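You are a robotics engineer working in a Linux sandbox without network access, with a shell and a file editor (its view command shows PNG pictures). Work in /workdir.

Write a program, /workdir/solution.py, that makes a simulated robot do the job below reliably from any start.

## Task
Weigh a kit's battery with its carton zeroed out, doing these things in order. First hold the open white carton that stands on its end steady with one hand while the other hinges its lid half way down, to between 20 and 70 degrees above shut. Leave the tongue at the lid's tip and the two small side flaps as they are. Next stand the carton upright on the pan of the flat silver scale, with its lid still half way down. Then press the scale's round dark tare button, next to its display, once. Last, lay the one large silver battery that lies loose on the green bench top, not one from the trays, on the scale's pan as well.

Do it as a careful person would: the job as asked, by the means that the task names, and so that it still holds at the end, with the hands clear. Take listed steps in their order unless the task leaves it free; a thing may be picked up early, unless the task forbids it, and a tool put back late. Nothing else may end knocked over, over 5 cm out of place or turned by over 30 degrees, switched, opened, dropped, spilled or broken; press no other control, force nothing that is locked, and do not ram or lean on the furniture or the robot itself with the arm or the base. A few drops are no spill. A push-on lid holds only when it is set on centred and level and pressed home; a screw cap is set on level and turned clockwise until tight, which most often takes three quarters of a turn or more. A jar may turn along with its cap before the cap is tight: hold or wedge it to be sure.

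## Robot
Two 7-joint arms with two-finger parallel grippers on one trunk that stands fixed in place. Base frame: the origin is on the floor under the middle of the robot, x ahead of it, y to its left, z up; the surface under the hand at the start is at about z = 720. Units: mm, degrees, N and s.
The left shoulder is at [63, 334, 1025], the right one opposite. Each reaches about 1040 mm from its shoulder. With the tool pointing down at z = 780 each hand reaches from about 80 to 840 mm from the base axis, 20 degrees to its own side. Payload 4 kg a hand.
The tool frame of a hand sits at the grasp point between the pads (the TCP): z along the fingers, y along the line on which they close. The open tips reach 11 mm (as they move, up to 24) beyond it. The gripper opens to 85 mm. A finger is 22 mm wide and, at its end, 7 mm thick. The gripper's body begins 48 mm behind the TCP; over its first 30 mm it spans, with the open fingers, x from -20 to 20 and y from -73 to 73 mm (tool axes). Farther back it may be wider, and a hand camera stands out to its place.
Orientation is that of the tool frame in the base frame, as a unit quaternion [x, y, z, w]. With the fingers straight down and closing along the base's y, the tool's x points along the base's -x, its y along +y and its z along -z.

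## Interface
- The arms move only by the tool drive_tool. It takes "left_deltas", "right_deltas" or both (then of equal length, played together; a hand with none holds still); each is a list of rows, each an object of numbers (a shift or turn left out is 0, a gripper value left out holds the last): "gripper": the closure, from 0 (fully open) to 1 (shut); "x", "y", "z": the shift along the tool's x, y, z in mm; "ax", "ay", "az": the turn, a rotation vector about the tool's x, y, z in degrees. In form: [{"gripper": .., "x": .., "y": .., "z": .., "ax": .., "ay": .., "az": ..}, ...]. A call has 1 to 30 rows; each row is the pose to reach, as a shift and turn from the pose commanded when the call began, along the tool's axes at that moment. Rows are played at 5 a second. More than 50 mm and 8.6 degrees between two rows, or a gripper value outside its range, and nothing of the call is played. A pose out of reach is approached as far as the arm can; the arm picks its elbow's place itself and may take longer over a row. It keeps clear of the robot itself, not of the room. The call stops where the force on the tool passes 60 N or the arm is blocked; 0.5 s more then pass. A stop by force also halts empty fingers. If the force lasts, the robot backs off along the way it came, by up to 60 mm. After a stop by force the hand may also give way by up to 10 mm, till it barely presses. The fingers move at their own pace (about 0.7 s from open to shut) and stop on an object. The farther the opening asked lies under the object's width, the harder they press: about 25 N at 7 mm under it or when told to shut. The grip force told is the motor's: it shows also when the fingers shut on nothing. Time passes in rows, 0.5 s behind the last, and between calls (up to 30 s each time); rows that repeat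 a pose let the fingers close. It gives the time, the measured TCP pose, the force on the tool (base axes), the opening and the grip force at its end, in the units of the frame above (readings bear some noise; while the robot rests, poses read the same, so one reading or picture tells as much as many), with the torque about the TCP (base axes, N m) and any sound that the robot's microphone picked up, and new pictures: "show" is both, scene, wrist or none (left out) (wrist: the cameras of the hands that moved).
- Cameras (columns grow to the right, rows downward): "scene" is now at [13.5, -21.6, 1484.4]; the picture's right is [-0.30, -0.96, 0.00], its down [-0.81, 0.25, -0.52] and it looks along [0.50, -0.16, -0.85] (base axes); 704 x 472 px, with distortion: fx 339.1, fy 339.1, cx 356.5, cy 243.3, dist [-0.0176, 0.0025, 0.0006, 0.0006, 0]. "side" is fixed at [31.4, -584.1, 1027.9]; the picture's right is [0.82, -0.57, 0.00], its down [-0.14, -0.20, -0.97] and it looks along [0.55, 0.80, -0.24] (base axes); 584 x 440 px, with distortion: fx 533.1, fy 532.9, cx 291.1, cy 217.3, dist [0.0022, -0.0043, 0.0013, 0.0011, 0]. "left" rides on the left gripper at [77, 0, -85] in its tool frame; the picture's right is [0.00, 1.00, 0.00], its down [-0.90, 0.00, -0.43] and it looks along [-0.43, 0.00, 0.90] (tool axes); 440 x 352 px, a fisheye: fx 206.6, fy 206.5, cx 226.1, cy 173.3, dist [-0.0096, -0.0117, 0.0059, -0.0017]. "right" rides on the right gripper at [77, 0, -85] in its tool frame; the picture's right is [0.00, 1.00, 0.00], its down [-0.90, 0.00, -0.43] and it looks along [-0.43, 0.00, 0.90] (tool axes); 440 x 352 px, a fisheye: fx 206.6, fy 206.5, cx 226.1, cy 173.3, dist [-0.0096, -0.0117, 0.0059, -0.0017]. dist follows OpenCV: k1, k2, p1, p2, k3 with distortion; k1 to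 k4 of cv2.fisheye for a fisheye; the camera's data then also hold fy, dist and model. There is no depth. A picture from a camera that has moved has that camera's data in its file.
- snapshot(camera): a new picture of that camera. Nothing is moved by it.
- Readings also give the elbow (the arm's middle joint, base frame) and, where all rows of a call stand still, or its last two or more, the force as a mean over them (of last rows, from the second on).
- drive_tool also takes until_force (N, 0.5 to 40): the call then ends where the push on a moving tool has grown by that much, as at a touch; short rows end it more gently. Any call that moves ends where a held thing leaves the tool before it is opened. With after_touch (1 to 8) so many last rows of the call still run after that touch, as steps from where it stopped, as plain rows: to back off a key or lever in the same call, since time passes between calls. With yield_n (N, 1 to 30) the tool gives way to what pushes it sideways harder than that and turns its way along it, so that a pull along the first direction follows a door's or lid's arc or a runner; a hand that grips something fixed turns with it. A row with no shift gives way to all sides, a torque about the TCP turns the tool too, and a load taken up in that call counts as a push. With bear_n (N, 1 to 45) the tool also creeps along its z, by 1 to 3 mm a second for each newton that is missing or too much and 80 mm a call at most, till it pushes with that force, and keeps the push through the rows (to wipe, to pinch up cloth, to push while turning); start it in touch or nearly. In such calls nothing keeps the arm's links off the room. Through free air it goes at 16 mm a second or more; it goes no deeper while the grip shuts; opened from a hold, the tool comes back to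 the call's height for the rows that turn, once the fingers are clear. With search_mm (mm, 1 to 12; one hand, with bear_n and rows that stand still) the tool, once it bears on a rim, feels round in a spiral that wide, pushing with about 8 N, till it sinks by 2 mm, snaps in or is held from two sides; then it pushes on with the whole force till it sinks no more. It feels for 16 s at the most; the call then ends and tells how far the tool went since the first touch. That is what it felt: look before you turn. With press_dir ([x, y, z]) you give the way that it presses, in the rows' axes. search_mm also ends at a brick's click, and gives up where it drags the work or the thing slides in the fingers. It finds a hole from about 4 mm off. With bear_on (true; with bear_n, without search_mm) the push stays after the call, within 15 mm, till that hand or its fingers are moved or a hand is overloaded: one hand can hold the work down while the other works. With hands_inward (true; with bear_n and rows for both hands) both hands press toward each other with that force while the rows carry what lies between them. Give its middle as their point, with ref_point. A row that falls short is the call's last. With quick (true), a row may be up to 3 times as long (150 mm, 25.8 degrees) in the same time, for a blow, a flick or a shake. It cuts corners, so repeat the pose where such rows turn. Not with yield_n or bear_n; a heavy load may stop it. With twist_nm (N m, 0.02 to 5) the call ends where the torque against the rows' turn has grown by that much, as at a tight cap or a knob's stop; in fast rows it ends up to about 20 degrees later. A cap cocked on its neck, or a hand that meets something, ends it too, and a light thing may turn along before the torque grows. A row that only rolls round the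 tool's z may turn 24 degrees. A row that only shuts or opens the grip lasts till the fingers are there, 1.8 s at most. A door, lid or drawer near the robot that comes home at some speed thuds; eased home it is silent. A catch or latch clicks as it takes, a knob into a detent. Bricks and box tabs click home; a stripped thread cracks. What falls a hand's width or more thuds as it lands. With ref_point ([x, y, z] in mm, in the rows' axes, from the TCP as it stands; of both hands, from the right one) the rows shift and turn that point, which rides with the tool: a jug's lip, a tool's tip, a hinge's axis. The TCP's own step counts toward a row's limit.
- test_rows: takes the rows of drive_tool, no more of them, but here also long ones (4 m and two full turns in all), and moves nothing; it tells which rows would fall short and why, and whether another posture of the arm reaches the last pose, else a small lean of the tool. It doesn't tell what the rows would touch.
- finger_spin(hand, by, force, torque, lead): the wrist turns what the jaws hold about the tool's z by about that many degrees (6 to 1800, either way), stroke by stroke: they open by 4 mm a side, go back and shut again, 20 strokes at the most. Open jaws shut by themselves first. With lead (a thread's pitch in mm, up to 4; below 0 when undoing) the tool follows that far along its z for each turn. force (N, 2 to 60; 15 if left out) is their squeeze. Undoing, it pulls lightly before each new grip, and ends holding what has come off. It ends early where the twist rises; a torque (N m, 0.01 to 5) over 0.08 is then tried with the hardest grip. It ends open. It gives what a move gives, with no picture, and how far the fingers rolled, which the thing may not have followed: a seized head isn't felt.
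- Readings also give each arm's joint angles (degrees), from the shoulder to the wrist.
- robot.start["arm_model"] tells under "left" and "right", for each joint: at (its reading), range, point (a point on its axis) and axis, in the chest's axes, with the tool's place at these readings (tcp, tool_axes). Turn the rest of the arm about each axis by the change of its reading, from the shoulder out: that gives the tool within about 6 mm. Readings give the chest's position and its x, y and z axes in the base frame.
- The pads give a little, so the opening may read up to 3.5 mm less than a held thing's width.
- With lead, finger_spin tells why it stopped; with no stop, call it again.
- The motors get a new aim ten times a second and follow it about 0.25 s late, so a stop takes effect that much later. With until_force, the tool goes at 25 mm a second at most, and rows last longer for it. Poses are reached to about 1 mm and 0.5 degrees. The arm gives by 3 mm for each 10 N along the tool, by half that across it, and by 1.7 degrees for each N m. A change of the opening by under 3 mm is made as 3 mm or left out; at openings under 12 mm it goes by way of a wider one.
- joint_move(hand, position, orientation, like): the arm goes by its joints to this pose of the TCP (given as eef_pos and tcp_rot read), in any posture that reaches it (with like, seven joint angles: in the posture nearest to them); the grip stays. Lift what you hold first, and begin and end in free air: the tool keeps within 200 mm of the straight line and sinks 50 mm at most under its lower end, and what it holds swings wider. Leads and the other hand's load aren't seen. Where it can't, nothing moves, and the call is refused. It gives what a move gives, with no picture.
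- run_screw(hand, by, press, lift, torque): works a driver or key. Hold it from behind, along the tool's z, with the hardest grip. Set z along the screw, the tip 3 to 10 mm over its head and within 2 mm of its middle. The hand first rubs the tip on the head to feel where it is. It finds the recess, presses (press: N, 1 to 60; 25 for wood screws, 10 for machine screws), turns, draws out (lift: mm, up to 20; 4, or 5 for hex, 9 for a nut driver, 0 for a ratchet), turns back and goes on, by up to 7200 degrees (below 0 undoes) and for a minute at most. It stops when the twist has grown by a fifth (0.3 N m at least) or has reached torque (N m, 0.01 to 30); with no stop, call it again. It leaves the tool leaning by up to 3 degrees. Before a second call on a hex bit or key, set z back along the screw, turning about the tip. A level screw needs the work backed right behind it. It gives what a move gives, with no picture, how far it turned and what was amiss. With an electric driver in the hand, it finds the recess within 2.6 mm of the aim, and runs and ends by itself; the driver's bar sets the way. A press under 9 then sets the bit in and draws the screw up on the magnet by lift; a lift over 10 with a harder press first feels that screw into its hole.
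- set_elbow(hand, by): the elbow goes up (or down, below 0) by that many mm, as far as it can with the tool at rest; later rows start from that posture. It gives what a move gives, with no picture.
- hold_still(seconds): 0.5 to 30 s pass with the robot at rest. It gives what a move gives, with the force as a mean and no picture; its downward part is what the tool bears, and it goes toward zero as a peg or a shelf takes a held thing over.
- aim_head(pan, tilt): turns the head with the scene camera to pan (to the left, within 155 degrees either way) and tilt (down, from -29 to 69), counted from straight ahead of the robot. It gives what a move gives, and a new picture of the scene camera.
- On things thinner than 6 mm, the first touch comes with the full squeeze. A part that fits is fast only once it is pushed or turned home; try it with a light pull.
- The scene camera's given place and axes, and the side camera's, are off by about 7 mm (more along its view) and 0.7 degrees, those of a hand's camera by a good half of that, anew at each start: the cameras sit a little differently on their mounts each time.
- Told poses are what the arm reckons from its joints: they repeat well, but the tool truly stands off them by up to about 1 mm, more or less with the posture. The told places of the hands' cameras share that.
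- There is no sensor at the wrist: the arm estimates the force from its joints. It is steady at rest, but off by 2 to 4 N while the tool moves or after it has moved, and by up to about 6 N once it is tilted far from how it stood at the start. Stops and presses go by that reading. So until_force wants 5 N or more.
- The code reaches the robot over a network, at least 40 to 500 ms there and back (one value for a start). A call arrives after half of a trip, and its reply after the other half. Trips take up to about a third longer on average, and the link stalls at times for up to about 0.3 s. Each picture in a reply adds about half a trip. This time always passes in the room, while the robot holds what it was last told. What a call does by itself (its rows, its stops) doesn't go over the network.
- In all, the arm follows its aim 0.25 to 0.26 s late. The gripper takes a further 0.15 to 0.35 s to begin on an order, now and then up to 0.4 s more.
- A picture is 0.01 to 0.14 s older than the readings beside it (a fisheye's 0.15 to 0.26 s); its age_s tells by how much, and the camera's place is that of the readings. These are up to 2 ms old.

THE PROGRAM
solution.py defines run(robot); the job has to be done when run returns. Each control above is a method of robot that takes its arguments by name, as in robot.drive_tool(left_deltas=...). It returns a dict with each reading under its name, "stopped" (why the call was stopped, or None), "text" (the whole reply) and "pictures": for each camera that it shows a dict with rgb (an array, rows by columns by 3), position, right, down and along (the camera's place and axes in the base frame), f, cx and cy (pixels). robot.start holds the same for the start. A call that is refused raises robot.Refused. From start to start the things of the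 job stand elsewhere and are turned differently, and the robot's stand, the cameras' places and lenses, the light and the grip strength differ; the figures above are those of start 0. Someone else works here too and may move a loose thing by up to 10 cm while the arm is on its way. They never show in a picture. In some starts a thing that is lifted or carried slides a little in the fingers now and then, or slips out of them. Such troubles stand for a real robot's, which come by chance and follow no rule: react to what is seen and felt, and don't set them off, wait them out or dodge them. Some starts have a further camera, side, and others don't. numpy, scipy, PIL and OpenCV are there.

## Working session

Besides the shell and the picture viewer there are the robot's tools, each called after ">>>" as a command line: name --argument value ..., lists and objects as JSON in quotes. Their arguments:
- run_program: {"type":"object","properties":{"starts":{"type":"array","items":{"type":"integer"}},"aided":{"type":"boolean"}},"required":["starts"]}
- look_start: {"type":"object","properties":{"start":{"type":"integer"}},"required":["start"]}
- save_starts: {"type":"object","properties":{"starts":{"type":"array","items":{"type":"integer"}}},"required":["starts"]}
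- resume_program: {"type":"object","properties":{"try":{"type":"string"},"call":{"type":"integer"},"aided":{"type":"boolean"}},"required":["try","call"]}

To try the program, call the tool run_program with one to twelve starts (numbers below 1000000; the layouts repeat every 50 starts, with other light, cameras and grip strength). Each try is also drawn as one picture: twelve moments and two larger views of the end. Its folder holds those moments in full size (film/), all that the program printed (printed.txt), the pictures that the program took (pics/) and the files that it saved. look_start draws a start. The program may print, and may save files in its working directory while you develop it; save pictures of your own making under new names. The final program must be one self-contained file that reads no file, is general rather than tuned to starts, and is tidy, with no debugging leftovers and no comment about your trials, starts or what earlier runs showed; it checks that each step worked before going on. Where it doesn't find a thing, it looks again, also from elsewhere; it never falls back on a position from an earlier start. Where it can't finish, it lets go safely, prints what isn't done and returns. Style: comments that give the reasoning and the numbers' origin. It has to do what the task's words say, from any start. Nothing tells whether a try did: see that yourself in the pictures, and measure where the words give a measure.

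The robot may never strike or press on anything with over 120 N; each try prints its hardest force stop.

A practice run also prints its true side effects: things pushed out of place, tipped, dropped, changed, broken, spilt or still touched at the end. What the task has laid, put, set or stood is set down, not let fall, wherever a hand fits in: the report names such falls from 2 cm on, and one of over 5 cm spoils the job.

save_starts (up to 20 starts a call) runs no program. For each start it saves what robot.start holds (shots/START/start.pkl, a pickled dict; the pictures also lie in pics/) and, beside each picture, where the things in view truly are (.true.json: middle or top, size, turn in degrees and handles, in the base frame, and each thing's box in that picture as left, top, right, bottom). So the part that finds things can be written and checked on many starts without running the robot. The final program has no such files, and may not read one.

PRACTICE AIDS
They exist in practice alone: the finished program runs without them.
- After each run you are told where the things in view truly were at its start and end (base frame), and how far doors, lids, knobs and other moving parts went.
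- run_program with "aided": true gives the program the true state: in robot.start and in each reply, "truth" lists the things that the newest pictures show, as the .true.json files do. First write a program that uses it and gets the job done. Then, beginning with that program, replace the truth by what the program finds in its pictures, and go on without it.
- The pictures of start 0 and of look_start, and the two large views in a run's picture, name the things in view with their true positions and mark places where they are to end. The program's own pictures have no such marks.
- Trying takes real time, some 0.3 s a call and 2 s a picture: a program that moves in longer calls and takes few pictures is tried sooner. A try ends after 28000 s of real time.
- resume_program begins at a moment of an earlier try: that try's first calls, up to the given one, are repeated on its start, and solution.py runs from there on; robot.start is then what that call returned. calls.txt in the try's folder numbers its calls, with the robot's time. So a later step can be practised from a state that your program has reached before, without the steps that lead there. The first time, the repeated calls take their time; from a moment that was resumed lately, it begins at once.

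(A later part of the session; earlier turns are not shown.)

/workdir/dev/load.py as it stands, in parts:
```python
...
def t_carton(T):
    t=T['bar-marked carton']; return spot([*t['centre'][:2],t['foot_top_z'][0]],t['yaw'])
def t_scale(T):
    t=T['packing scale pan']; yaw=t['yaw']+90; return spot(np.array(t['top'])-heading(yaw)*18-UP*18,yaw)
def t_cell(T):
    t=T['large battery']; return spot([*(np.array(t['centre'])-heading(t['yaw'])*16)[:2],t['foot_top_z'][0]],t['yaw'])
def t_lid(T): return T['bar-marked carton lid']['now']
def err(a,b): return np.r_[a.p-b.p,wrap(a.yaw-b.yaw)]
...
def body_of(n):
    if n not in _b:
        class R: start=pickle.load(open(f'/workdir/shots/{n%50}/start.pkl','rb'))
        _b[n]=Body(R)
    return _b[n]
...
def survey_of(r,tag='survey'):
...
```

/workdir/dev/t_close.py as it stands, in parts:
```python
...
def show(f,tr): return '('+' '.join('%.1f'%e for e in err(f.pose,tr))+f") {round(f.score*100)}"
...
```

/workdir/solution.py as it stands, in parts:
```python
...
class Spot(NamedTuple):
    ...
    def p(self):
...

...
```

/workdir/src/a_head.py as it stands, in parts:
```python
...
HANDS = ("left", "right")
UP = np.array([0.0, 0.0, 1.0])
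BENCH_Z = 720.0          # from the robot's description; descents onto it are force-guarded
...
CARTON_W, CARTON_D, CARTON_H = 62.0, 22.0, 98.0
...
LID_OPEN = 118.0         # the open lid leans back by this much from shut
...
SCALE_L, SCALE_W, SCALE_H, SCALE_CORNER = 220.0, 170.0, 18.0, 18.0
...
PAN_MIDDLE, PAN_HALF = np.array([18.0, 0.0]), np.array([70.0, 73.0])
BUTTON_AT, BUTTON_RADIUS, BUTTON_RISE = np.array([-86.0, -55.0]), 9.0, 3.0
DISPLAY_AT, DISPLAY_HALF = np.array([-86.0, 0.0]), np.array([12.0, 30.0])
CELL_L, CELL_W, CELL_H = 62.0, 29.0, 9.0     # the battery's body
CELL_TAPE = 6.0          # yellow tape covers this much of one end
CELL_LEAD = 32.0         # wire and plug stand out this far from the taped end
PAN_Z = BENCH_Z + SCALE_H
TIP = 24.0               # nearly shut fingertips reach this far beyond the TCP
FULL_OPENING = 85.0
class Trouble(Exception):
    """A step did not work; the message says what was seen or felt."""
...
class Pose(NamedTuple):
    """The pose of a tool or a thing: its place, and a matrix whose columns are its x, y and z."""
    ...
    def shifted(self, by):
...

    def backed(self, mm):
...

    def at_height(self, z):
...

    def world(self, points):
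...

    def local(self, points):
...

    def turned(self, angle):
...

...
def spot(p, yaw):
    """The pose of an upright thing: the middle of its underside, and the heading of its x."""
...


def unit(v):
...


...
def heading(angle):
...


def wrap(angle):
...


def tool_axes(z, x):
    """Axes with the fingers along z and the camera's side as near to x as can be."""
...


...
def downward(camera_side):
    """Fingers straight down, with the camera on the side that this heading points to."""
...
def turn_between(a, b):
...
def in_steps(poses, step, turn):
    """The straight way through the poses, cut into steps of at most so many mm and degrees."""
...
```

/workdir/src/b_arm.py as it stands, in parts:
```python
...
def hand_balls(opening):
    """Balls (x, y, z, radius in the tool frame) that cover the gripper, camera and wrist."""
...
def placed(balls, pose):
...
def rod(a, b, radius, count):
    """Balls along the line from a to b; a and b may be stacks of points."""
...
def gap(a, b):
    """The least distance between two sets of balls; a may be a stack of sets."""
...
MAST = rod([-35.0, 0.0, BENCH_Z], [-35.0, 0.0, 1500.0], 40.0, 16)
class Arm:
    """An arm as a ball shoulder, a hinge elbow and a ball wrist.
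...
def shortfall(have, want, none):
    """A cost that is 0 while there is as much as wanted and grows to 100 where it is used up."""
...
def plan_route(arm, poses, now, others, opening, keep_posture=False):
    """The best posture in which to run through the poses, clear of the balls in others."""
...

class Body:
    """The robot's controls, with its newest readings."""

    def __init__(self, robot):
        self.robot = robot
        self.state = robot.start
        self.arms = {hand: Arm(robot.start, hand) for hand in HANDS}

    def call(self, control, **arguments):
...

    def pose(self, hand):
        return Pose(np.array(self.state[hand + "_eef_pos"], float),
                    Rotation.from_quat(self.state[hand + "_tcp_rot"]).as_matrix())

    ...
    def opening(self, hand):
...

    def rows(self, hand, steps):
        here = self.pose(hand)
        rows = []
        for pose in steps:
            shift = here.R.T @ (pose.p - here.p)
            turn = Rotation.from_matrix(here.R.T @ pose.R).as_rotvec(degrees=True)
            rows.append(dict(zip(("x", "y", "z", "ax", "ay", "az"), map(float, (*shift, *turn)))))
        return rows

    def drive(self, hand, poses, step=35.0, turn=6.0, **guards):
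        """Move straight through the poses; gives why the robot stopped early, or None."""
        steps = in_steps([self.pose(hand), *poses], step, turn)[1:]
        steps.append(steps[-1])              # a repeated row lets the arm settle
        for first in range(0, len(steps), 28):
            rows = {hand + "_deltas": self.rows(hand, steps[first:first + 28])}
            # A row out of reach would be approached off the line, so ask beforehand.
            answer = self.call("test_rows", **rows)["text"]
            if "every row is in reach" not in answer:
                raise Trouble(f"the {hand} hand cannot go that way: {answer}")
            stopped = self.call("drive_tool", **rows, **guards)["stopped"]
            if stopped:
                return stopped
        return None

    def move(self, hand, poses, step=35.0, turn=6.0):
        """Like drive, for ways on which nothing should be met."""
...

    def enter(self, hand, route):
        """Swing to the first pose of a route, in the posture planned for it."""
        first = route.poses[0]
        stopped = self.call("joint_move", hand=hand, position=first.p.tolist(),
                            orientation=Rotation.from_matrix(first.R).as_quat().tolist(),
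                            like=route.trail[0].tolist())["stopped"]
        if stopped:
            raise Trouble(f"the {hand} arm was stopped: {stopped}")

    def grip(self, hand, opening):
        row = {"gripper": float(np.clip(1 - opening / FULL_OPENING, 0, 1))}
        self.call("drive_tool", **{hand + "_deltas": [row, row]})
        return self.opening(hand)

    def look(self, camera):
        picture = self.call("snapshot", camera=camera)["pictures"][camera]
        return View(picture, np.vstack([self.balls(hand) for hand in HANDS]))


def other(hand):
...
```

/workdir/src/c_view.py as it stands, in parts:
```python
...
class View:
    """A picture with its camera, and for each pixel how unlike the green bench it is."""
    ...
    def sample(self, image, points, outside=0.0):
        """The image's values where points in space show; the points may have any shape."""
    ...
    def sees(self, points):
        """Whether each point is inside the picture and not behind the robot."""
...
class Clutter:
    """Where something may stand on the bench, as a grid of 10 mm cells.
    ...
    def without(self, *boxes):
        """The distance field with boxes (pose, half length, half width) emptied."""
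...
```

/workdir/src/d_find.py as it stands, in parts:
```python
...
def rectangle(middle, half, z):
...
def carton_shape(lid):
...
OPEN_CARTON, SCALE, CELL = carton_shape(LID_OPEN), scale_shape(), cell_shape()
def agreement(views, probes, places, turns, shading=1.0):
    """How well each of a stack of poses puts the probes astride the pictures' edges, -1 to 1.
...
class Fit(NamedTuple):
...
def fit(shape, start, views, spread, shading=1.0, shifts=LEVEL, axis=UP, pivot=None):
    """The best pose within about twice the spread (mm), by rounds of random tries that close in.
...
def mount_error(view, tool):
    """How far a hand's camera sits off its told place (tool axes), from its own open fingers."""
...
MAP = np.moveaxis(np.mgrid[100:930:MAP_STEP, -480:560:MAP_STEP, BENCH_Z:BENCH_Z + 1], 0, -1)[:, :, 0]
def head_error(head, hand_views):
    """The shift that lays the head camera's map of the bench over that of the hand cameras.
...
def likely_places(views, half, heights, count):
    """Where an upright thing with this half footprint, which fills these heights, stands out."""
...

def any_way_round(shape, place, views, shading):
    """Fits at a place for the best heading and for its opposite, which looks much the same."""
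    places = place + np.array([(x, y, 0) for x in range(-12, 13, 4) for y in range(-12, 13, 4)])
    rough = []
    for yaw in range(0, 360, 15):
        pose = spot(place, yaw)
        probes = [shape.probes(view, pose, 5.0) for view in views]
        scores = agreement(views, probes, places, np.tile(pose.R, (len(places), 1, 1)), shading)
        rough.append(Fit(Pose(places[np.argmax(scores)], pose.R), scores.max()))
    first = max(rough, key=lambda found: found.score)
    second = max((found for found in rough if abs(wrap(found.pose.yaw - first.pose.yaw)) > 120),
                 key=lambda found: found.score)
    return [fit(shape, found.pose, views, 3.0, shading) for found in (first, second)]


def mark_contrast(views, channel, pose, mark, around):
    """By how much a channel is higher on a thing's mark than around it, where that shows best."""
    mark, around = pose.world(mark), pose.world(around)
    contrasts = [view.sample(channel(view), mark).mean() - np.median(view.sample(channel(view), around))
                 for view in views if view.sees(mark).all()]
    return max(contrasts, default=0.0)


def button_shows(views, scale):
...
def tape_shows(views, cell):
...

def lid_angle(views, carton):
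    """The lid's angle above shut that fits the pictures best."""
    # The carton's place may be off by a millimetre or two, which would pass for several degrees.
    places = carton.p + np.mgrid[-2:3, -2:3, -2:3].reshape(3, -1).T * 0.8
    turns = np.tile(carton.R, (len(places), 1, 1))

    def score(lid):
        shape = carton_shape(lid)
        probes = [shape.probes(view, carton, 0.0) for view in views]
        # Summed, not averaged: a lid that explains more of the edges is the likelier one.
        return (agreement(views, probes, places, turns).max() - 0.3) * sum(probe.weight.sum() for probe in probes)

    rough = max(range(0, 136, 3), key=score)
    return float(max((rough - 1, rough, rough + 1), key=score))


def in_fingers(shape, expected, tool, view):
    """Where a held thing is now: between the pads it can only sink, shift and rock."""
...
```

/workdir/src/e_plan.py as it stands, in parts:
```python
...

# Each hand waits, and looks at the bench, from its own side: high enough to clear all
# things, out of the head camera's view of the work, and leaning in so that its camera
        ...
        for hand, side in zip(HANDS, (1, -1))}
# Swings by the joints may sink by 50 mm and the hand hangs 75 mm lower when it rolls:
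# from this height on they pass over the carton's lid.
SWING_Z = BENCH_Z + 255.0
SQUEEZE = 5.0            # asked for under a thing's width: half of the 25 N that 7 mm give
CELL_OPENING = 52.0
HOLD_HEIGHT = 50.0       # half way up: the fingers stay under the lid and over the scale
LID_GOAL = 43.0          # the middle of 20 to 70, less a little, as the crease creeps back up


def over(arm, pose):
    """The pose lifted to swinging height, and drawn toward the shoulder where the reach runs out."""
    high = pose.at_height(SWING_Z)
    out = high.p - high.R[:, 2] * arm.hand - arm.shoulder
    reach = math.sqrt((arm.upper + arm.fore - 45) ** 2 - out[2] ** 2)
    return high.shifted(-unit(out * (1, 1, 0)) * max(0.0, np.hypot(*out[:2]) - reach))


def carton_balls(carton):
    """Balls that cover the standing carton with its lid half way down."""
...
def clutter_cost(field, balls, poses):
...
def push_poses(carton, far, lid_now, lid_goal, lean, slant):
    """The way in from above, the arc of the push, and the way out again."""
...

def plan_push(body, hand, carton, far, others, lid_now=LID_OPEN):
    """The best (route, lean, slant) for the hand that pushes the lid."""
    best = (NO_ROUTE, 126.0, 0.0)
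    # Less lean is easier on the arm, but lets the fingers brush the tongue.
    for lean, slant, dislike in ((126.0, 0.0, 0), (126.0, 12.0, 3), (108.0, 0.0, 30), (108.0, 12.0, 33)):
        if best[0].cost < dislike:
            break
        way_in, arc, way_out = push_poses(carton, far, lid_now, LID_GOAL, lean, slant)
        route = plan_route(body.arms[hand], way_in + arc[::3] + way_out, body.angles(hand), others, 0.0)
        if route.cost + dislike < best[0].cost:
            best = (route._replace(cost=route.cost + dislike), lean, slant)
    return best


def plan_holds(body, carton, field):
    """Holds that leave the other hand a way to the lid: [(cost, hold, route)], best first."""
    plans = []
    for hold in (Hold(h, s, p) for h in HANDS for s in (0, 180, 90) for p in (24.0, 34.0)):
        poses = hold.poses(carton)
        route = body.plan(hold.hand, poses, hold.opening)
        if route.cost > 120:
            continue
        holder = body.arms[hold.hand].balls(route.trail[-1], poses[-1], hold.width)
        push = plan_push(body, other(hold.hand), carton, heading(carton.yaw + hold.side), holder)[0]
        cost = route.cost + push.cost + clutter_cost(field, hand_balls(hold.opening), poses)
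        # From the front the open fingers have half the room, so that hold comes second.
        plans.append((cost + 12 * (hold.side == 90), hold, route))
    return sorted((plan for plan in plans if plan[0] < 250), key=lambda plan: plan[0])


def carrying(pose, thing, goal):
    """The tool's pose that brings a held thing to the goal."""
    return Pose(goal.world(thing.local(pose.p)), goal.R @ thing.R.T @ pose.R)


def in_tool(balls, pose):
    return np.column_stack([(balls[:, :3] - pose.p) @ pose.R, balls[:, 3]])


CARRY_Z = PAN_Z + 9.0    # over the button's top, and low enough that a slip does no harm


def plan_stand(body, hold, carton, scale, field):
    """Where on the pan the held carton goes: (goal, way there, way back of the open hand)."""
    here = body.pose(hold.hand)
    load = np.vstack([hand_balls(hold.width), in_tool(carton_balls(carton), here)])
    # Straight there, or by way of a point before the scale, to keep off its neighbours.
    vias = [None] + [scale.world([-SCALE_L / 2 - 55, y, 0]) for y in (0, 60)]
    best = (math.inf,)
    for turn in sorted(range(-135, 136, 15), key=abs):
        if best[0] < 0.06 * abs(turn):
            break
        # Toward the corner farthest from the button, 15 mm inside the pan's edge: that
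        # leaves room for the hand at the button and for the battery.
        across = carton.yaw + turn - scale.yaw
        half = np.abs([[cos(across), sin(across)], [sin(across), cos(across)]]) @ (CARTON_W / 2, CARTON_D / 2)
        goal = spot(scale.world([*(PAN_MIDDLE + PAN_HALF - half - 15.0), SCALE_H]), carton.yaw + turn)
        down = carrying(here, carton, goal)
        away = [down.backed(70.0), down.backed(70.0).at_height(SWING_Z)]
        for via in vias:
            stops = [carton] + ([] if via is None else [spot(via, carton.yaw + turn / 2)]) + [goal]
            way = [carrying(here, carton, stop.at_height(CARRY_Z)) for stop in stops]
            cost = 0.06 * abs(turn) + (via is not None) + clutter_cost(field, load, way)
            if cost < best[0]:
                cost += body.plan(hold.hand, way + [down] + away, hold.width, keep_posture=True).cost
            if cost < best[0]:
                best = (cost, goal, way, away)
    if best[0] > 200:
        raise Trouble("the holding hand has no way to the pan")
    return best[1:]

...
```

```bash
cd /workdir && python - <<'E'
s=open('src/d_find.py').read()
old=s[s.index('def any_way_round('):s.index('def mark_contrast(')]
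new='''def off_scale(scale, points):
    """How far points are outside the scale's rim, seen from above; below 0 they are over it."""
    return (np.abs(scale.local(points)[..., :2]) - (SCALE_L / 2, SCALE_W / 2)).max(axis=-1)


def inside_pan(scale, points):
    """How far the outermost of the points is inside the pan's edge."""
    return (PAN_HALF - np.abs(scale.local(points)[..., :2] - PAN_MIDDLE)).min(axis=(-1, -2))


def resting(scale, pose):
    """The pose upright on what is under it, which is the bench or the scale."""
    on_scale = scale is not None and off_scale(scale, pose.p) < 0
    return spot([*pose.p[:2], PAN_Z if on_scale else BENCH_Z], pose.yaw)


def any_way_round(shape, views, poses, shading):
    """Fits near the best of the poses, and near the best that faces the other way."""
    shifts = np.array([(x, y, 0) for x in range(-12, 13, 4) for y in range(-12, 13, 4)])
    rough = []
    for pose in poses:
        probes = [shape.probes(view, pose, 5.0) for view in views]
        scores = agreement(views, probes, pose.p + shifts, np.tile(pose.R, (len(shifts), 1, 1)), shading)
        rough.append(Fit(pose.shifted(shifts[np.argmax(scores)]), scores.max()))
    first = max(rough, key=lambda found: found.score)
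    second = max((found for found in rough if abs(wrap(found.pose.yaw - first.pose.yaw)) > 120),
                 key=lambda found: found.score)
    return [fit(shape, found.pose, views, 3.0, shading) for found in (first, second)]


'''
s=s.replace(old,new)
s=s.replace('''def lid_angle(views, carton):''','''YAWS = range(0, 360, 15)
# Seen from afar, the right thing matches 0.4 to 0.8 of its outline, and what merely looks
# like it up to 0.25, or 0.5 if it is the same shape but lacks the mark. Close by the right
# one matches 0.55 and more, and 0.45 where it is silver on silver.
FAR_MATCH, SURE_MATCH, NEAR_MATCH = 0.28, 0.45, 0.4


def best_of(groups):
    """The best pose from groups of fits, or None; ends with the first group that leaves no doubt."""
    best = Fit(None, FAR_MATCH)
    for fits in groups:
        best = max([best, *fits], key=lambda found: found.score)
        if best.score > SURE_MATCH:
            break
    return best.pose


def find_scale(views, last):
    def groups():
        if last is not None:
            yield [found for found in [fit(SCALE, last, views, 5.0)] if found.score > SURE_MATCH]
        for place in likely_places(views, (SCALE_L / 2, SCALE_W / 2), [SCALE_H], 3):
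            fits = any_way_round(SCALE, views, [spot(place, yaw) for yaw in YAWS], 0.0)
            # Its two ends have one outline: the dark button tells them apart.
            found = max((fit(SCALE, found.pose, views, 2.0) for found in fits),
                        key=lambda found: button_shows(views, found.pose))
            yield [found] if button_shows(views, found.pose) > 0.15 else []

    return best_of(groups())


def find_carton(views, scale, last, lid):
    shape = carton_shape(lid)

    def groups():
        # Against the pan there is no green to tell it by, so there its shading has to do.
        if last is not None and last.p[2] > BENCH_Z + 9:
            yield [found for found in [fit(shape, last, views, 4.0)] if found.score > SURE_MATCH]
        for place in likely_places(views, (CARTON_W / 2, CARTON_D / 2), [15, 40, 65, 90], 6):
            yield any_way_round(shape, views, [resting(scale, spot(place, yaw)) for yaw in YAWS], 0.0)

    return best_of(groups())


def tape_places(views, scale):
    """The two yellowest small spots on the scale or beside it."""
    points = MAP + UP * np.where(off_scale(scale, MAP) < 0, SCALE_H + CELL_H, CELL_H)[..., None]
    spots = np.zeros(MAP.shape[:2])
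    for view in views:
        yellow = view.sample(view.yellow, points)
        spots += (yellow - ndimage.grey_opening(yellow, 5)) * view.sees(points)
    spots *= off_scale(scale, MAP) < CELL_L
    peaks = np.argwhere(spots == ndimage.maximum_filter(spots, 11))
    return [MAP[peak] for peak in sorted(map(tuple, peaks), key=lambda peak: -spots[peak])[:2]]


def find_cell(views, scale, last):
    """The loose battery; those in the trays have its tape, but no bench around them."""
    def taped(fits):
        return [found for found in fits if tape_shows(views, found.pose) > 0.25]

    def groups():
        if last is not None and last.p[2] > BENCH_Z + 9:
            yield taped([fit(CELL, last, views, 3.0)])
        for place in likely_places(views, (CELL_L / 2, CELL_W / 2), [CELL_H], 10):
            yield taped(any_way_round(CELL, views, [resting(scale, spot(place, yaw)) for yaw in YAWS], 0.0))
        for place in tape_places(views, scale):
            poses = [resting(scale, spot(place - heading(yaw) * (CELL_L - CELL_TAPE) / 2, yaw)) for yaw in YAWS]
            yield taped(any_way_round(CELL, views, poses, 1.0))

    return best_of(groups())


def lid_angle(views, carton):''')
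open('src/d_find.py','w').write(s)

s=open('src/b_arm.py').read()
old=s[s.index('class Body:'):s.index('    def pose(self, hand):')]
new='''def lookout(hand, x, y, z):
    """Fingers down but leaning in from the hand's own side, so that its camera sees the middle."""
    inward = -1.0 if hand == "left" else 1.0
    return Pose(np.array([x, y, z], float), tool_axes([0, 0.4 * inward, -1], -heading(0)))


# Pairs of places from which the hands look at the bench: over all things, and out of the
# head camera's view of the work. The later ones see behind what hides things from the first.
LOOKOUTS = [{"left": lookout("left", x, left, z), "right": lookout("right", x, right, z)}
            for x, left, right, z in ((400, 330, -230, 1000), (540, 280, -170, 1010), (300, 260, -280, 1030))]
# While one hand works alone the other stands out to its side, beyond all that is to be reached.
PARK = {"left": lookout("left", 360, 540, 1030), "right": lookout("right", 360, -520, 1030)}


class Refusal(Trouble):
    """The robot would not do a move, and nothing has moved."""


class Body:
    """The robot's controls, with its newest readings."""

    def __init__(self, robot):
        self.robot = robot
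        self.state = robot.start
        self.arms = {hand: Arm(robot.start, hand) for hand in HANDS}
        self.mount = {hand: np.zeros(3) for hand in HANDS}       # each camera's error, tool axes
        self.parked = {}
        for hand, arm in self.arms.items():
            angles = plan_route(arm, [PARK[hand]], self.angles(hand), MAST, FULL_OPENING).trail[0]
            self.parked[hand] = arm.balls(angles, PARK[hand], FULL_OPENING)

    def call(self, control, **arguments):
        try:
            reply = getattr(self.robot, control)(**arguments)
        except self.robot.Refused as refusal:
            raise Refusal(f"{control} was refused: {refusal}") from None
        if "left_eef_pos" in reply:
            self.state = reply
        return reply

'''
s=s.replace(old,new)
s=s.replace('''    def rows(self, hand, steps):''','''    def plan_alone(self, hand, poses, opening):
        """A route for a hand once the other is parked."""
        return plan_route(self.arms[hand], poses, self.angles(hand), self.parked[other(hand)], opening)

    def rows(self, hand, steps):''')
s=s.replace('raise Trouble(f"the {hand} hand cannot go','raise Refusal(f"the {hand} hand cannot go')
old=s[s.index('    def enter(self, hand, route):'):s.index('    def grip(self')]
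new='''    def swing(self, hand, route):
        """Go by the joints to the first pose of a route, in the posture planned for it."""
        if route.cost == math.inf:
            raise Refusal(f"the {hand} arm has no posture for that place")
        first = route.poses[0]
        stopped = self.call("joint_move", hand=hand, position=first.p.tolist(),
                            orientation=Rotation.from_matrix(first.R).as_quat().tolist(),
                            like=route.trail[0].tolist())["stopped"]
        if stopped:
            raise Trouble(f"the {hand} arm was stopped: {stopped}")

    def enter(self, hand, route):
        """Swing to a route's start; in two halves if the robot finds one swing too wide."""
        try:
            self.swing(hand, route)
        except Refusal:
            if route.cost == math.inf:
                raise
            way = in_steps([self.pose(hand), route.poses[0]], 20.0, 5.0)
            halfway = way[len(way) // 2]
            halfway = halfway.shifted(heading(0) * max(0.0, 430.0 - halfway.p[0]) + UP * 30.0)
            self.swing(hand, self.plan(hand, [halfway], self.opening(hand)))
            self.swing(hand, route)

    def send(self, hand, pose):
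        """From one place high over the bench to another: straight, if the posture allows it."""
        here = self.pose(hand)
        if np.linalg.norm(here.p - pose.p) < 5 and turn_between(here, pose) < 3:
            return
        if self.plan(hand, [here, pose], FULL_OPENING, keep_posture=True).cost < 40:
            try:
                return self.move(hand, [pose], 45.0, 8.0)
            except Refusal:
                pass
        self.enter(hand, self.plan(hand, [pose], FULL_OPENING))

'''
s=s.replace(old,new)
s=s.replace('''        return View(picture, np.vstack([self.balls(hand) for hand in HANDS]))''','''        if camera in HANDS:
            picture = {**picture, "position": picture["position"] + self.pose(camera).R @ self.mount[camera]}
        return View(picture, np.vstack([self.balls(hand) for hand in HANDS]))''')
open('src/b_arm.py','w').write(s)

s=open('src/e_plan.py').read()
old=s[s.index('# Each hand waits'):s.index('# Swings by the joints')]
s=s.replace(old,'')
s=s.replace("LID_GOAL = 43.0          # the middle of 20 to 70, less a little, as the crease creeps back up","LID_GOAL = 42.0          # the middle of 20 to 70, less a little, as the crease creeps back up")
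s=s.replace('''def plan_holds(body, carton, field):
    """Holds that leave the other hand a way to the lid: [(cost, hold, route)], best first."""''','''def plan_holds(body, carton, lid, field):
    """Holds that leave the other hand a way to the lid, if it is still open: [(cost, hold, route)]."""''')
old=s[s.index('        route = body.plan(hold.hand, poses, hold.opening)'):s.index('def carrying(')]
new='''        route = body.plan_alone(hold.hand, poses, hold.opening)
        if route.cost > 120:
            continue
        # From the front the open fingers have half the room, so that hold comes second.
        cost = route.cost + clutter_cost(field, hand_balls(hold.opening), poses) + 12 * (hold.side == 90)
        if lid > LID_RANGE[1]:
            holder = body.arms[hold.hand].balls(route.trail[-1], poses[-1], hold.width)
            cost += plan_push(body, other(hold.hand), carton, heading(carton.yaw + hold.side), holder, lid)[0].cost
        plans.append((cost, hold, route))
    return sorted((plan for plan in plans if plan[0] < 250), key=lambda plan: plan[0])


'''
s=s.replace(old,new)
s=s.replace("def plan_push(body, hand, carton, far, others, lid_now=LID_OPEN):","def plan_push(body, hand, carton, far, others, lid_now):")
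s=s.replace('''

def over(arm, pose):''','''
LID_RANGE = (24.0, 60.0)     # taken as done: 20 to 70 less 3 for the measure, and 7 more for creep


def over(arm, pose):''',1).replace("creeps back up\n\nLID_RANGE","creeps back up\nLID_RANGE")
s=s[:s.index('def carrying(')]+'''def carrying(pose, thing, goal):
    """What becomes of a pose that rides with a thing when that is brought to the goal."""
    return Pose(goal.world(thing.local(pose.p)), goal.R @ thing.R.T @ pose.R)


def in_tool(balls, pose):
    return np.column_stack([pose.local(balls[:, :3]), balls[:, 3]])


# Loads are carried low, so that one that slips falls less than 4 cm and the carton lands
# between the fingers. The battery's slides are harder to see, so it gets more room.
CARTON_CARRY_Z, CELL_CARRY_Z = PAN_Z + 10.0, PAN_Z + 15.0
CARTON_FOOT = np.array(rectangle((0, 0), (CARTON_W / 2, CARTON_D / 2), 0))
CELL_FOOT = np.array(rectangle((0, 0), (CELL_L / 2, CELL_W / 2), 0) + [(CELL_L / 2 + CELL_LEAD, 0, 0)])


def doorsteps(scale):
    """Points on the bench before the display, from which a load comes on beside the button."""
    return [scale.world([-SCALE_L / 2 - 55, y, 0]) for y in (10, 55)]


def button_cost(scale, stops, half_length):
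    """For carrying a load over the button, which it might press if it fell."""
    line = np.array([stop.world([(x * half_length, 0, 0) for x in (-1, 0, 1)]) for stop in in_steps(stops, 10.0, 10.0)])
    return 0.4 * float(shortfall(np.linalg.norm(scale.local(line)[..., :2] - BUTTON_AT, axis=-1).min(), 40.0, 10.0))


def plan_stand(body, hold, carton, scale, field):
    """The held carton's way to the pan, as its own poses; the last one is over its goal."""
    here = body.pose(hold.hand)
    load = np.vstack([hand_balls(hold.width), in_tool(carton_balls(carton), here)])
    # Straight there, or by way of a point before the scale, to keep off its neighbours.
    vias = [None] + (doorsteps(scale) if off_scale(scale, carton.p) > 0 else [])
    best = (math.inf,)
    for turn in sorted(range(-135, 136, 15), key=abs):
        if best[0] < 0.06 * abs(turn):
            break
        # Toward the corner farthest from the button, 15 mm inside the pan's edge: that
        # leaves room for the hand at the button and for the battery.
        half = spot([0, 0, 0], carton.yaw + turn - scale.yaw).world(CARTON_FOOT).max(axis=0)[:2]
        goal = spot(scale.world([*(PAN_MIDDLE + PAN_HALF - half - 15.0), SCALE_H]), carton.yaw + turn)
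        down = carrying(here, carton, goal)
        for via in vias:
            stops = [spot(carton.p, carton.yaw)] + ([] if via is None else [spot(via, carton.yaw + turn / 2)]) + [goal]
            stops = [stop.at_height(CARTON_CARRY_Z) for stop in stops]
            way = [carrying(here, carton, stop) for stop in stops]
            cost = (0.06 * abs(turn) + (via is not None) + clutter_cost(field, load, way)
                    + 0.3 * button_cost(scale, stops, CARTON_W / 2 - 10))
            if cost < best[0]:
                way += [down, *way_out(body.arms[hold.hand], down)]
                cost += body.plan(hold.hand, way, hold.width, keep_posture=True).cost
            if cost < best[0]:
                best = (cost, stops)
    if best[0] > 200:
        raise Trouble("the holding hand has no way to the pan")
    return best[1]


def way_out(arm, pose):
    """Back along the fingers till they are clear of any of the things, then up."""
    return [pose.backed(70.0), over(arm, pose.backed(70.0))]


def legs(stops, scale):
    """The carton's way cut into legs, after each of which the hand camera checks the hold.

    The scale slides on the bench under less force than the arm can feel, so a carton that
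    has sunk in the fingers would shove it along: near its rim the legs are a third as long.
    """
    steps = in_steps(stops, 13.0, 4.0)
    cut, leg = [], []
    for step in steps:
        leg.append(step)
        near_rim = off_scale(scale, step.world(CARTON_FOOT)).min() < 15 and off_scale(scale, step.p) > -10
        if near_rim or len(leg) == 3 or step is steps[0] or step is steps[-1]:
            cut, leg = cut + [leg], []
    return cut


def press_pose(scale, side):
    """The shut fingertips on the button's top, the camera toward this side of the scale."""
    return Pose(scale.world([*BUTTON_AT, SCALE_H + BUTTON_RISE + TIP]), downward(scale.yaw + side))


def plan_press(body, scale, carton):
    """Ways to the tare button: [(cost, hand, side, route)], best first."""
    plans = []
    for hand in HANDS:
        # From the display's end the camera sees both the button and the display.
        for side in (180.0, 150.0, 210.0):
            press = press_pose(scale, side)
            route = body.plan_alone(hand, [over(body.arms[hand], press), press.shifted(UP * 45), press], 0.0)
            room = gap(placed(hand_balls(0.0), press), carton_balls(carton))
            plans.append((route.cost + shortfall(room, 25.0, 0.0) + 0.1 * abs(side - 180), hand, side, route))
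    return sorted((plan for plan in plans if plan[0] < 150), key=lambda plan: plan[0])


def cell_grasp(cell, flip):
    """Fingers down across the battery's body, their tips 1.5 mm over what it lies on."""
    return Pose(cell.p + UP * (TIP + 1.0), downward(cell.yaw + flip))


def cell_balls(cell):
    centres = [(x, 0, 15) for x in (-18, 0, 18, CELL_L / 2 + CELL_LEAD - 12)]
    return np.column_stack([cell.world(centres), np.full(len(centres), 16.0)])


def cell_goals(scale, carton, flip):
    """For each heading, the place on the pan with most room: [(cost, pose)], best first."""
    shifts = np.array([(x, y, 0) for x in range(-56, 57, 7) for y in range(-56, 57, 7)]) @ scale.R.T
    goals = []
    for yaw in YAWS:
        middle = spot(scale.world([*PAN_MIDDLE, SCALE_H]), scale.yaw + yaw)
        balls = np.vstack([placed(hand_balls(CELL_OPENING), cell_grasp(middle, flip)), cell_balls(middle)])
        room = gap(balls + np.pad(shifts, ((0, 0), (0, 1)))[:, None], carton_balls(carton))
        cost = shortfall(inside_pan(scale, middle.world(CELL_FOOT) + shifts[:, None]), 20.0, 0.0) + shortfall(room, 28.0, 3.0)
        goals.append((cost.min(), middle.shifted(shifts[np.argmin(cost)])))
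    return sorted(goals, key=lambda goal: goal[0])


def detour(field, start, end):
    """The point by way of which the battery gets from start to end with most room."""
    vias = np.array([(x, y, BENCH_Z) for x in range(200, 720, 20) for y in range(-300, 400, 20)], float)
    # One ball stands for the battery with its lead, whichever way it is turned.
    way = np.concatenate([rod(np.broadcast_to(start, vias.shape), vias, 60.0, 12),
                          rod(vias, np.broadcast_to(end, vias.shape), 60.0, 12)], axis=1)
    way[..., 2] = CELL_CARRY_Z
    lengths = np.column_stack([np.linalg.norm(vias - start, axis=1), np.linalg.norm(vias - end, axis=1)])
    tight = np.maximum(0, 20.0 - Clutter.room(field, way)) ** 2
    cost = lengths.sum(axis=1) + (tight * np.repeat(lengths, 12, axis=1) / 12).sum(axis=1) / 100
    return vias[np.argmin(cost)]


def open_bench(field, scale):
    """The place with most room on that part of the bench which both hands reach."""
    places = np.array([(x, y, BENCH_Z + 10, 0) for x in range(280, 421, 20) for y in range(-60, 121, 20)], float)
    room = np.minimum(Clutter.room(field, places), off_scale(scale, places[:, :3]))
    return np.array([*places[np.argmax(room), :2], BENCH_Z])


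def cell_ways(cell, scale, carton, field, flip):
    """Ways of the battery to the pan, as its own poses: [(cost, stops)]."""
    goals = cell_goals(scale, carton, flip)[:6]
    if off_scale(scale, cell.p) < 0:
        return [(cost, [cell, goal]) for cost, goal in goals]
    ways = []
    for doorstep in doorsteps(scale):
        via = detour(field, cell.p, doorstep)
        share = np.linalg.norm(via - cell.p) / (np.linalg.norm(via - cell.p) + np.linalg.norm(doorstep - via))
        # It is turned over the open bench, and goes on to the scale as it is to lie.
        ways += [(cost, [cell, spot(via, cell.yaw + share * wrap(goal.yaw - cell.yaw)), spot(doorstep, goal.yaw), goal])
                 for cost, goal in goals]
    return ways


def plan_cell(body, cell, scale, carton, field):
    """Ways to move the battery, [(cost, hand, flip, stops, route)], best first.

    They end on the pan, or, if no hand reaches both it and the battery, on the open bench.
    """
    plans = []
    for relay in (False, True):
        for flip in (0.0, 180.0):
            grasp = cell_grasp(cell, flip)
            load = np.vstack([hand_balls(CELL_W), in_tool(cell_balls(cell), grasp)])
            ways = ([(0.0, [cell, spot(open_bench(field, scale), cell.yaw)])] if relay
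                    else cell_ways(cell, scale, carton, field, flip))
            best = dict.fromkeys(HANDS, (math.inf,))
            for cost, stops in ways:
                stops = [stop.at_height(CELL_CARRY_Z) for stop in stops]
                way = [cell_grasp(stop, flip) for stop in stops]
                passing = np.array([placed(load, pose) for pose in in_steps(way, 20.0, 10.0)])
                cost += (0.04 * abs(wrap(stops[-1].yaw - cell.yaw)) + button_cost(scale, stops, CELL_L / 2)
                         + shortfall(gap(passing, carton_balls(carton)).min(), 20.0, 0.0)
                         + clutter_cost(field, hand_balls(CELL_OPENING), [grasp, grasp.shifted(UP * 60)])
                         + clutter_cost(field, hand_balls(CELL_W), way))
                for hand in (hand for hand in HANDS if cost < best[hand][0]):
                    arm = body.arms[hand]
                    route = body.plan_alone(hand, [over(arm, grasp), grasp.backed(60.0), grasp, *way,
                                                   *way_out(arm, way[-1])], CELL_OPENING)
                    if route.cost < 100 and cost + route.cost < best[hand][0]:
                        best[hand] = (cost + route.cost, hand, flip, stops, route)
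            plans += [plan for plan in best.values() if plan[0] < 300]
        if plans:
            break
    return sorted(plans, key=lambda plan: plan[0])


'''
s=s.replace("way_in, arc, way_out = push_poses(carton, far, lid_now, LID_GOAL, lean, slant)","way_in, arc, way_back = push_poses(carton, far, lid_now, LID_GOAL, lean, slant)").replace("way_in + arc[::3] + way_out,","way_in + arc[::3] + way_back,")
open('src/e_plan.py','w').write(s)
E
cat > src/f_job.py <<'E'
# --------------------------------------------------------------------------- the job

class Load(NamedTuple):
    """A held thing: its pose and the tool's at one moment, and the opening that frees it."""
    hand: str
    tool: Pose
    thing: Pose
    release: float

    def tool_for(self, thing):
        return carrying(self.tool, self.thing, thing)

    def thing_for(self, tool):
        return carrying(self.thing, self.tool, tool)


def display_picture(view, scale):
    """The display as seen from straight above, without its mean brightness."""
    x, y = np.meshgrid(np.arange(-10, 10.1, 0.5), np.arange(-27, 27.1, 0.5))
    grey = view.sample(view.grey, scale.world(np.stack([x, y, 0 * x], axis=-1) + (*DISPLAY_AT, SCALE_H)))
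    return grey - np.median(grey)


class Job:
    """The steps. Each looks afresh at what it needs, so after a trouble it can be run again."""

    def __init__(self, robot):
        self.body = Body(robot)
        self.scale = self.carton = self.cell = self.clutter = None
        self.lid = LID_OPEN
        self.hold = self.load = None
        self.troubles = 0        # in the step at hand
        self.tared = self.cramped = False

    # ---- looking

    def get_ready(self):
        for hand in HANDS:
            self.body.grip(hand, FULL_OPENING)
            self.body.mount[hand] += mount_error(self.body.look(hand), self.body.pose(hand))
        self.body.call("aim_head", pan=0, tilt=60)

    def look_round(self, with_cell=False):
        """Find the things with all three cameras, from one pair of lookouts after another."""
        for turn in range(len(LOOKOUTS)):
            # After repeated trouble the first pair may be what misleads, so begin with another.
            for hand, pose in LOOKOUTS[(turn + self.troubles // 2) % len(LOOKOUTS)].items():
                self.body.send(hand, pose)
            views = [self.body.look(camera) for camera in (*HANDS, "scene")]
            views[2].place += head_error(views[2], views[:2])
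            scale = find_scale(views, self.scale)
            carton = scale and find_carton(views, scale, self.carton, self.lid)
            cell = carton and (find_cell(views, scale, self.cell) if with_cell else self.cell)
            if carton and (cell or not with_cell):
                self.scale, self.carton, self.cell, self.clutter = scale, carton, cell, Clutter(views)
                return
        raise Trouble(("the battery" if carton else "the standing carton" if scale else "the scale")
                      + " is not to be seen")

    def field(self, thing):
        """Distances to all that stands about, but for the thing in hand and the scale."""
        return self.clutter.without((thing, 75, 55), (self.scale, SCALE_L / 2 + 20, SCALE_W / 2 + 20))

    def still_there(self, name, shape, pose, view):
        """The thing's exact pose from close by; someone may have moved it meanwhile."""
        found = fit(shape, pose, [view], 4.0)
        # Twice the error of a pose that was found from afar.
        if (found.score < NEAR_MATCH or np.linalg.norm(found.pose.p - pose.p) > 15
                or abs(wrap(found.pose.yaw - pose.yaw)) > 14):
            raise Trouble(f"{name} is not where it was")
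        return found.pose

    # ---- moving

    def begin(self, hand, route, opening):
        """Park the other hand and swing to a route's start; False if the robot finds no way."""
        self.body.send(other(hand), PARK[other(hand)])
        self.body.grip(hand, opening)
        try:
            self.body.enter(hand, route)
        except Refusal:
            return False
        return True

    def set_down(self, thing):
        """Lower the load to this pose, or until it is felt to stand, and open the fingers."""
        hand, low = self.load.hand, self.load.tool_for(thing).shifted(-UP * 1.5)
        # The force reading may jump as the arm sets off, so an early touch is tried once more.
        for _ in range(2):
            self.body.drive(hand, [low], 4.0, 2.0, until_force=6)
            if self.body.pose(hand).p[2] < low.p[2] + 5:
                break
        self.body.grip(hand, self.load.release)
        self.load = None

    def let_go(self):
        """Set down what is held where it is, and take both hands up and out to their sides."""
        def height(hand):
            return self.body.pose(hand).p[2]

        # The higher hand goes first: it may be in the lower one's way.
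        for hand in sorted(HANDS, key=height, reverse=True):
            if self.load and self.load.hand == hand:
                thing = resting(self.scale, self.load.thing_for(self.body.pose(hand)))
                self.set_down(thing)
                if self.hold:
                    self.carton = thing
            if height(hand) < SWING_Z - 15:
                self.body.move(hand, way_out(self.body.arms[hand], self.body.pose(hand)), 20.0)
            self.body.send(hand, PARK[hand])
        self.hold = None

    # ---- the carton

    def take_carton(self):
        self.look_round()
        plans = plan_holds(self.body, self.carton, self.lid, self.field(self.carton))
        # After repeated trouble, try the next hold in line.
        skip = min(self.troubles // 2, len(plans) - 1)
        hold = next((hold for _, hold, route in plans[skip:] if self.begin(hold.hand, route, hold.opening)), None)
        if hold is None:
            raise Trouble("no hand has a way to the carton")
        # Look before each stretch; at 42 mm the fingertips are about to pass the carton's edge.
        for short, step in ((75.0, 35.0), (42.0, 12.0), (0.0, 12.0)):
            self.carton = self.still_there("the carton", carton_shape(self.lid), self.carton, self.body.look(hold.hand))
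            self.body.move(hold.hand, [hold.poses(self.carton)[-1].backed(short)], step)
        self.close_on_carton(hold)

    def close_on_carton(self, hold):
        hand, shape = hold.hand, carton_shape(self.lid)
        self.carton = self.still_there("the carton", shape, self.carton, self.body.look(hand))
        width = self.body.grip(hand, hold.width - SQUEEZE)
        tool = self.body.pose(hand)
        seen = fit(shape, self.carton, [self.body.look(hand)], 2.0, shifts=np.eye(3))
        # The pads give, so the opening may read up to 3.5 mm under the width.
        if not -3.5 < width - hold.width < 2.5 or seen.score < NEAR_MATCH:
            self.body.grip(hand, hold.opening)
            raise Trouble(f"the fingers did not close on the carton (opening {width:.0f} mm)")
        # The pads have centred and squared it, and it still stands. What the camera sees
        # otherwise is the rest of its own error.
        closing = tool.R[:, 1]
        middle = seen.pose.p - closing * closing.dot(seen.pose.p - tool.p)
        azimuth = math.degrees(math.atan2(tool.R[1, 2], tool.R[0, 2]))
        self.carton = spot([*middle[:2], self.carton.p[2]], azimuth - hold.side)
        self.body.mount[hand] += np.clip((self.carton.p - seen.pose.p) @ tool.R, -3, 3)
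        self.hold, self.load = hold, Load(hand, tool, self.carton, hold.opening)

    def fold_lid(self):
        self.take_carton()
        holder, pusher = self.hold.hand, other(self.hold.hand)
        far = heading(self.carton.yaw + self.hold.side)
        self.lid, aim = lid_angle([self.body.look(holder)], self.carton), LID_GOAL
        for _ in range(3):
            if self.lid <= LID_RANGE[1]:
                break
            route, lean, slant = plan_push(self.body, pusher, self.carton, far, self.body.balls(holder), self.lid)
            if route.cost > 200:
                raise Trouble("the free hand has no way to the lid")
            way_in, arc, way_back = push_poses(self.carton, far, self.lid, aim, lean, slant)
            self.body.grip(pusher, 0.0)
            self.body.enter(pusher, route)
            self.body.move(pusher, way_in[1:2], 25.0)
            # The lid gives under less than the arm can feel: 12 N mean that something else was met.
            met = (self.body.drive(pusher, way_in[2:], 12.0, until_force=12)
                   or self.body.drive(pusher, arc, 3.0, 3.0, until_force=12))
            self.body.move(pusher, [self.body.pose(pusher).backed(60.0), way_in[0]] if met else way_back, 25.0)
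            self.lid = lid_angle([self.body.look(holder)], self.carton)
            # A lid that stayed higher than aimed at is given that much more, within reason.
            aim = max(aim - 0.8 * (self.lid - LID_GOAL), LID_RANGE[0])
        self.body.send(pusher, PARK[pusher])
        if not LID_RANGE[0] - 2 <= self.lid <= LID_RANGE[1]:
            raise Trouble(f"the lid stands at {self.lid:.0f} degrees")

    def carry_carton(self, stops):
        """Carry it along, leg by leg; False as soon as it has slid in the fingers."""
        hand, shape = self.hold.hand, carton_shape(self.lid)
        for leg in legs(stops, self.scale):
            self.body.move(hand, [self.load.tool_for(step) for step in leg], 14.0, 4.5)
            tool = self.body.pose(hand)
            self.carton = self.load.thing_for(tool)
            seen = in_fingers(shape, self.carton, tool, self.body.look(hand))
            if seen.score < FAR_MATCH:
                raise Trouble("the carton is no longer seen in the fingers")
            # 5 mm is half of its room over the pan, and more than the fit wavers.
            if np.linalg.norm(seen.pose.world(CARTON_FOOT) - self.carton.world(CARTON_FOOT), axis=1).max() > 5:
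                self.carton, self.load = seen.pose, self.load._replace(tool=tool, thing=seen.pose)
                return False
        return True

    def regrip_carton(self):
        """Stand the carton on the bench, clear of the scale, and take it at the right height again."""
        hold, stand = self.hold, spot([*self.carton.p[:2], BENCH_Z], self.carton.yaw)
        while off_scale(self.scale, stand.world(CARTON_FOOT)).min() < 12:
            stand = stand.shifted(3.0 * unit((stand.p - self.scale.p) * (1, 1, 0)))
        self.body.move(hold.hand, [self.load.tool_for(stand.at_height(max(self.carton.p[2], BENCH_Z + 8)))], 8.0, 3.0)
        self.set_down(stand)
        self.carton = self.still_there("the carton", carton_shape(self.lid), stand, self.body.look(hold.hand))
        self.body.move(hold.hand, [hold.poses(self.carton)[-1]], 10.0, 4.0)
        self.close_on_carton(hold)

    def stand_carton(self):
        if self.load is None:
            self.take_carton()
        hand, field = self.hold.hand, self.field(self.carton)
        for _ in range(8):
            self.scale = find_scale([self.body.look(camera) for camera in HANDS], self.scale) or self.scale
            stops = plan_stand(self.body, self.hold, self.carton, self.scale, field)
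            if self.carry_carton(stops):
                break
            # Over the scale it goes on as it now hangs; if it sank beside it, it is taken anew.
            if self.carton.world(CARTON_FOOT)[:, 2].min() < PAN_Z - 5 and off_scale(self.scale, self.carton.p) > 0:
                self.regrip_carton()
        else:
            raise Trouble("the carton keeps sliding in the fingers")
        self.carton = stops[-1].at_height(PAN_Z)
        self.set_down(self.carton)
        self.hold = None
        back, up = way_out(self.body.arms[hand], self.body.pose(hand))
        self.body.move(hand, [back], 15.0)
        view = self.body.look(hand)
        self.carton = self.still_there("the carton", carton_shape(self.lid), self.carton, view)
        self.body.move(hand, [up])
        self.look_round()
        self.check_carton()

    def check_carton(self):
        # Poses found from afar are good to some 8 mm, and it was stood 15 mm inside.
        if inside_pan(self.scale, self.carton.world(CARTON_FOOT)) < -3:
            raise Trouble("the carton does not stand on the pan")

    # ---- the button

    def tare(self):
        if self.troubles:
            self.look_round()
        if self.tared:
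            return
        self.check_carton()
        plans = plan_press(self.body, self.scale, self.carton)
        hand, side = next(((hand, side) for _, hand, side, route in plans if self.begin(hand, route, 0.0)), (None, 0))
        if hand is None:
            raise Trouble("no hand has a way to the tare button")
        self.scale = self.still_there("the scale", SCALE, self.scale, self.body.look(hand))
        hover = press_pose(self.scale, side).shifted(UP * 45)
        self.body.move(hand, [hover])
        before = self.body.look(hand)
        self.scale = self.still_there("the scale", SCALE, self.scale, before)
        if button_shows([before], self.scale) < 0.25:
            raise Trouble("the tare button is not under the fingers")
        press = press_pose(self.scale, side)
        self.body.move(hand, [press.shifted(UP * 8)], 15.0)
        # Its 2 mm of travel and the arm's give at 7 N take less than these 10 mm. The way
        # back is part of the same call, so that the key is not held down.
        rows = self.body.rows(hand, [press.shifted(-UP * depth) for depth in range(-6, 11, 2)]) + [{"z": -6}, {"z": -14}]
        reply = self.body.call("drive_tool", **{hand + "_deltas": rows}, until_force=7, after_touch=2)
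        self.tared = "click" in str(reply.get("heard"))
        self.body.move(hand, [hover], 15.0)
        # A second press is made only if there was no click and the figures are as they were.
        change = np.abs(display_picture(self.body.look(hand), self.scale) - display_picture(before, self.scale))
        self.tared = self.tared or np.mean(change > 0.3) > 0.02
        self.body.move(hand, [over(self.body.arms[hand], hover)])
        if not self.tared:
            raise Trouble("the button did not click and the display did not change")

    # ---- the battery

    def drag_cell(self):
        """Draw the battery toward the open bench with a fingertip, to make room for the fingers."""
        pull = unit(open_bench(self.field(self.cell), self.scale) - self.cell.p) * (1, 1, 0)
        # At the end that is nearest to the open bench: if it leans on the scale, that is the low one.
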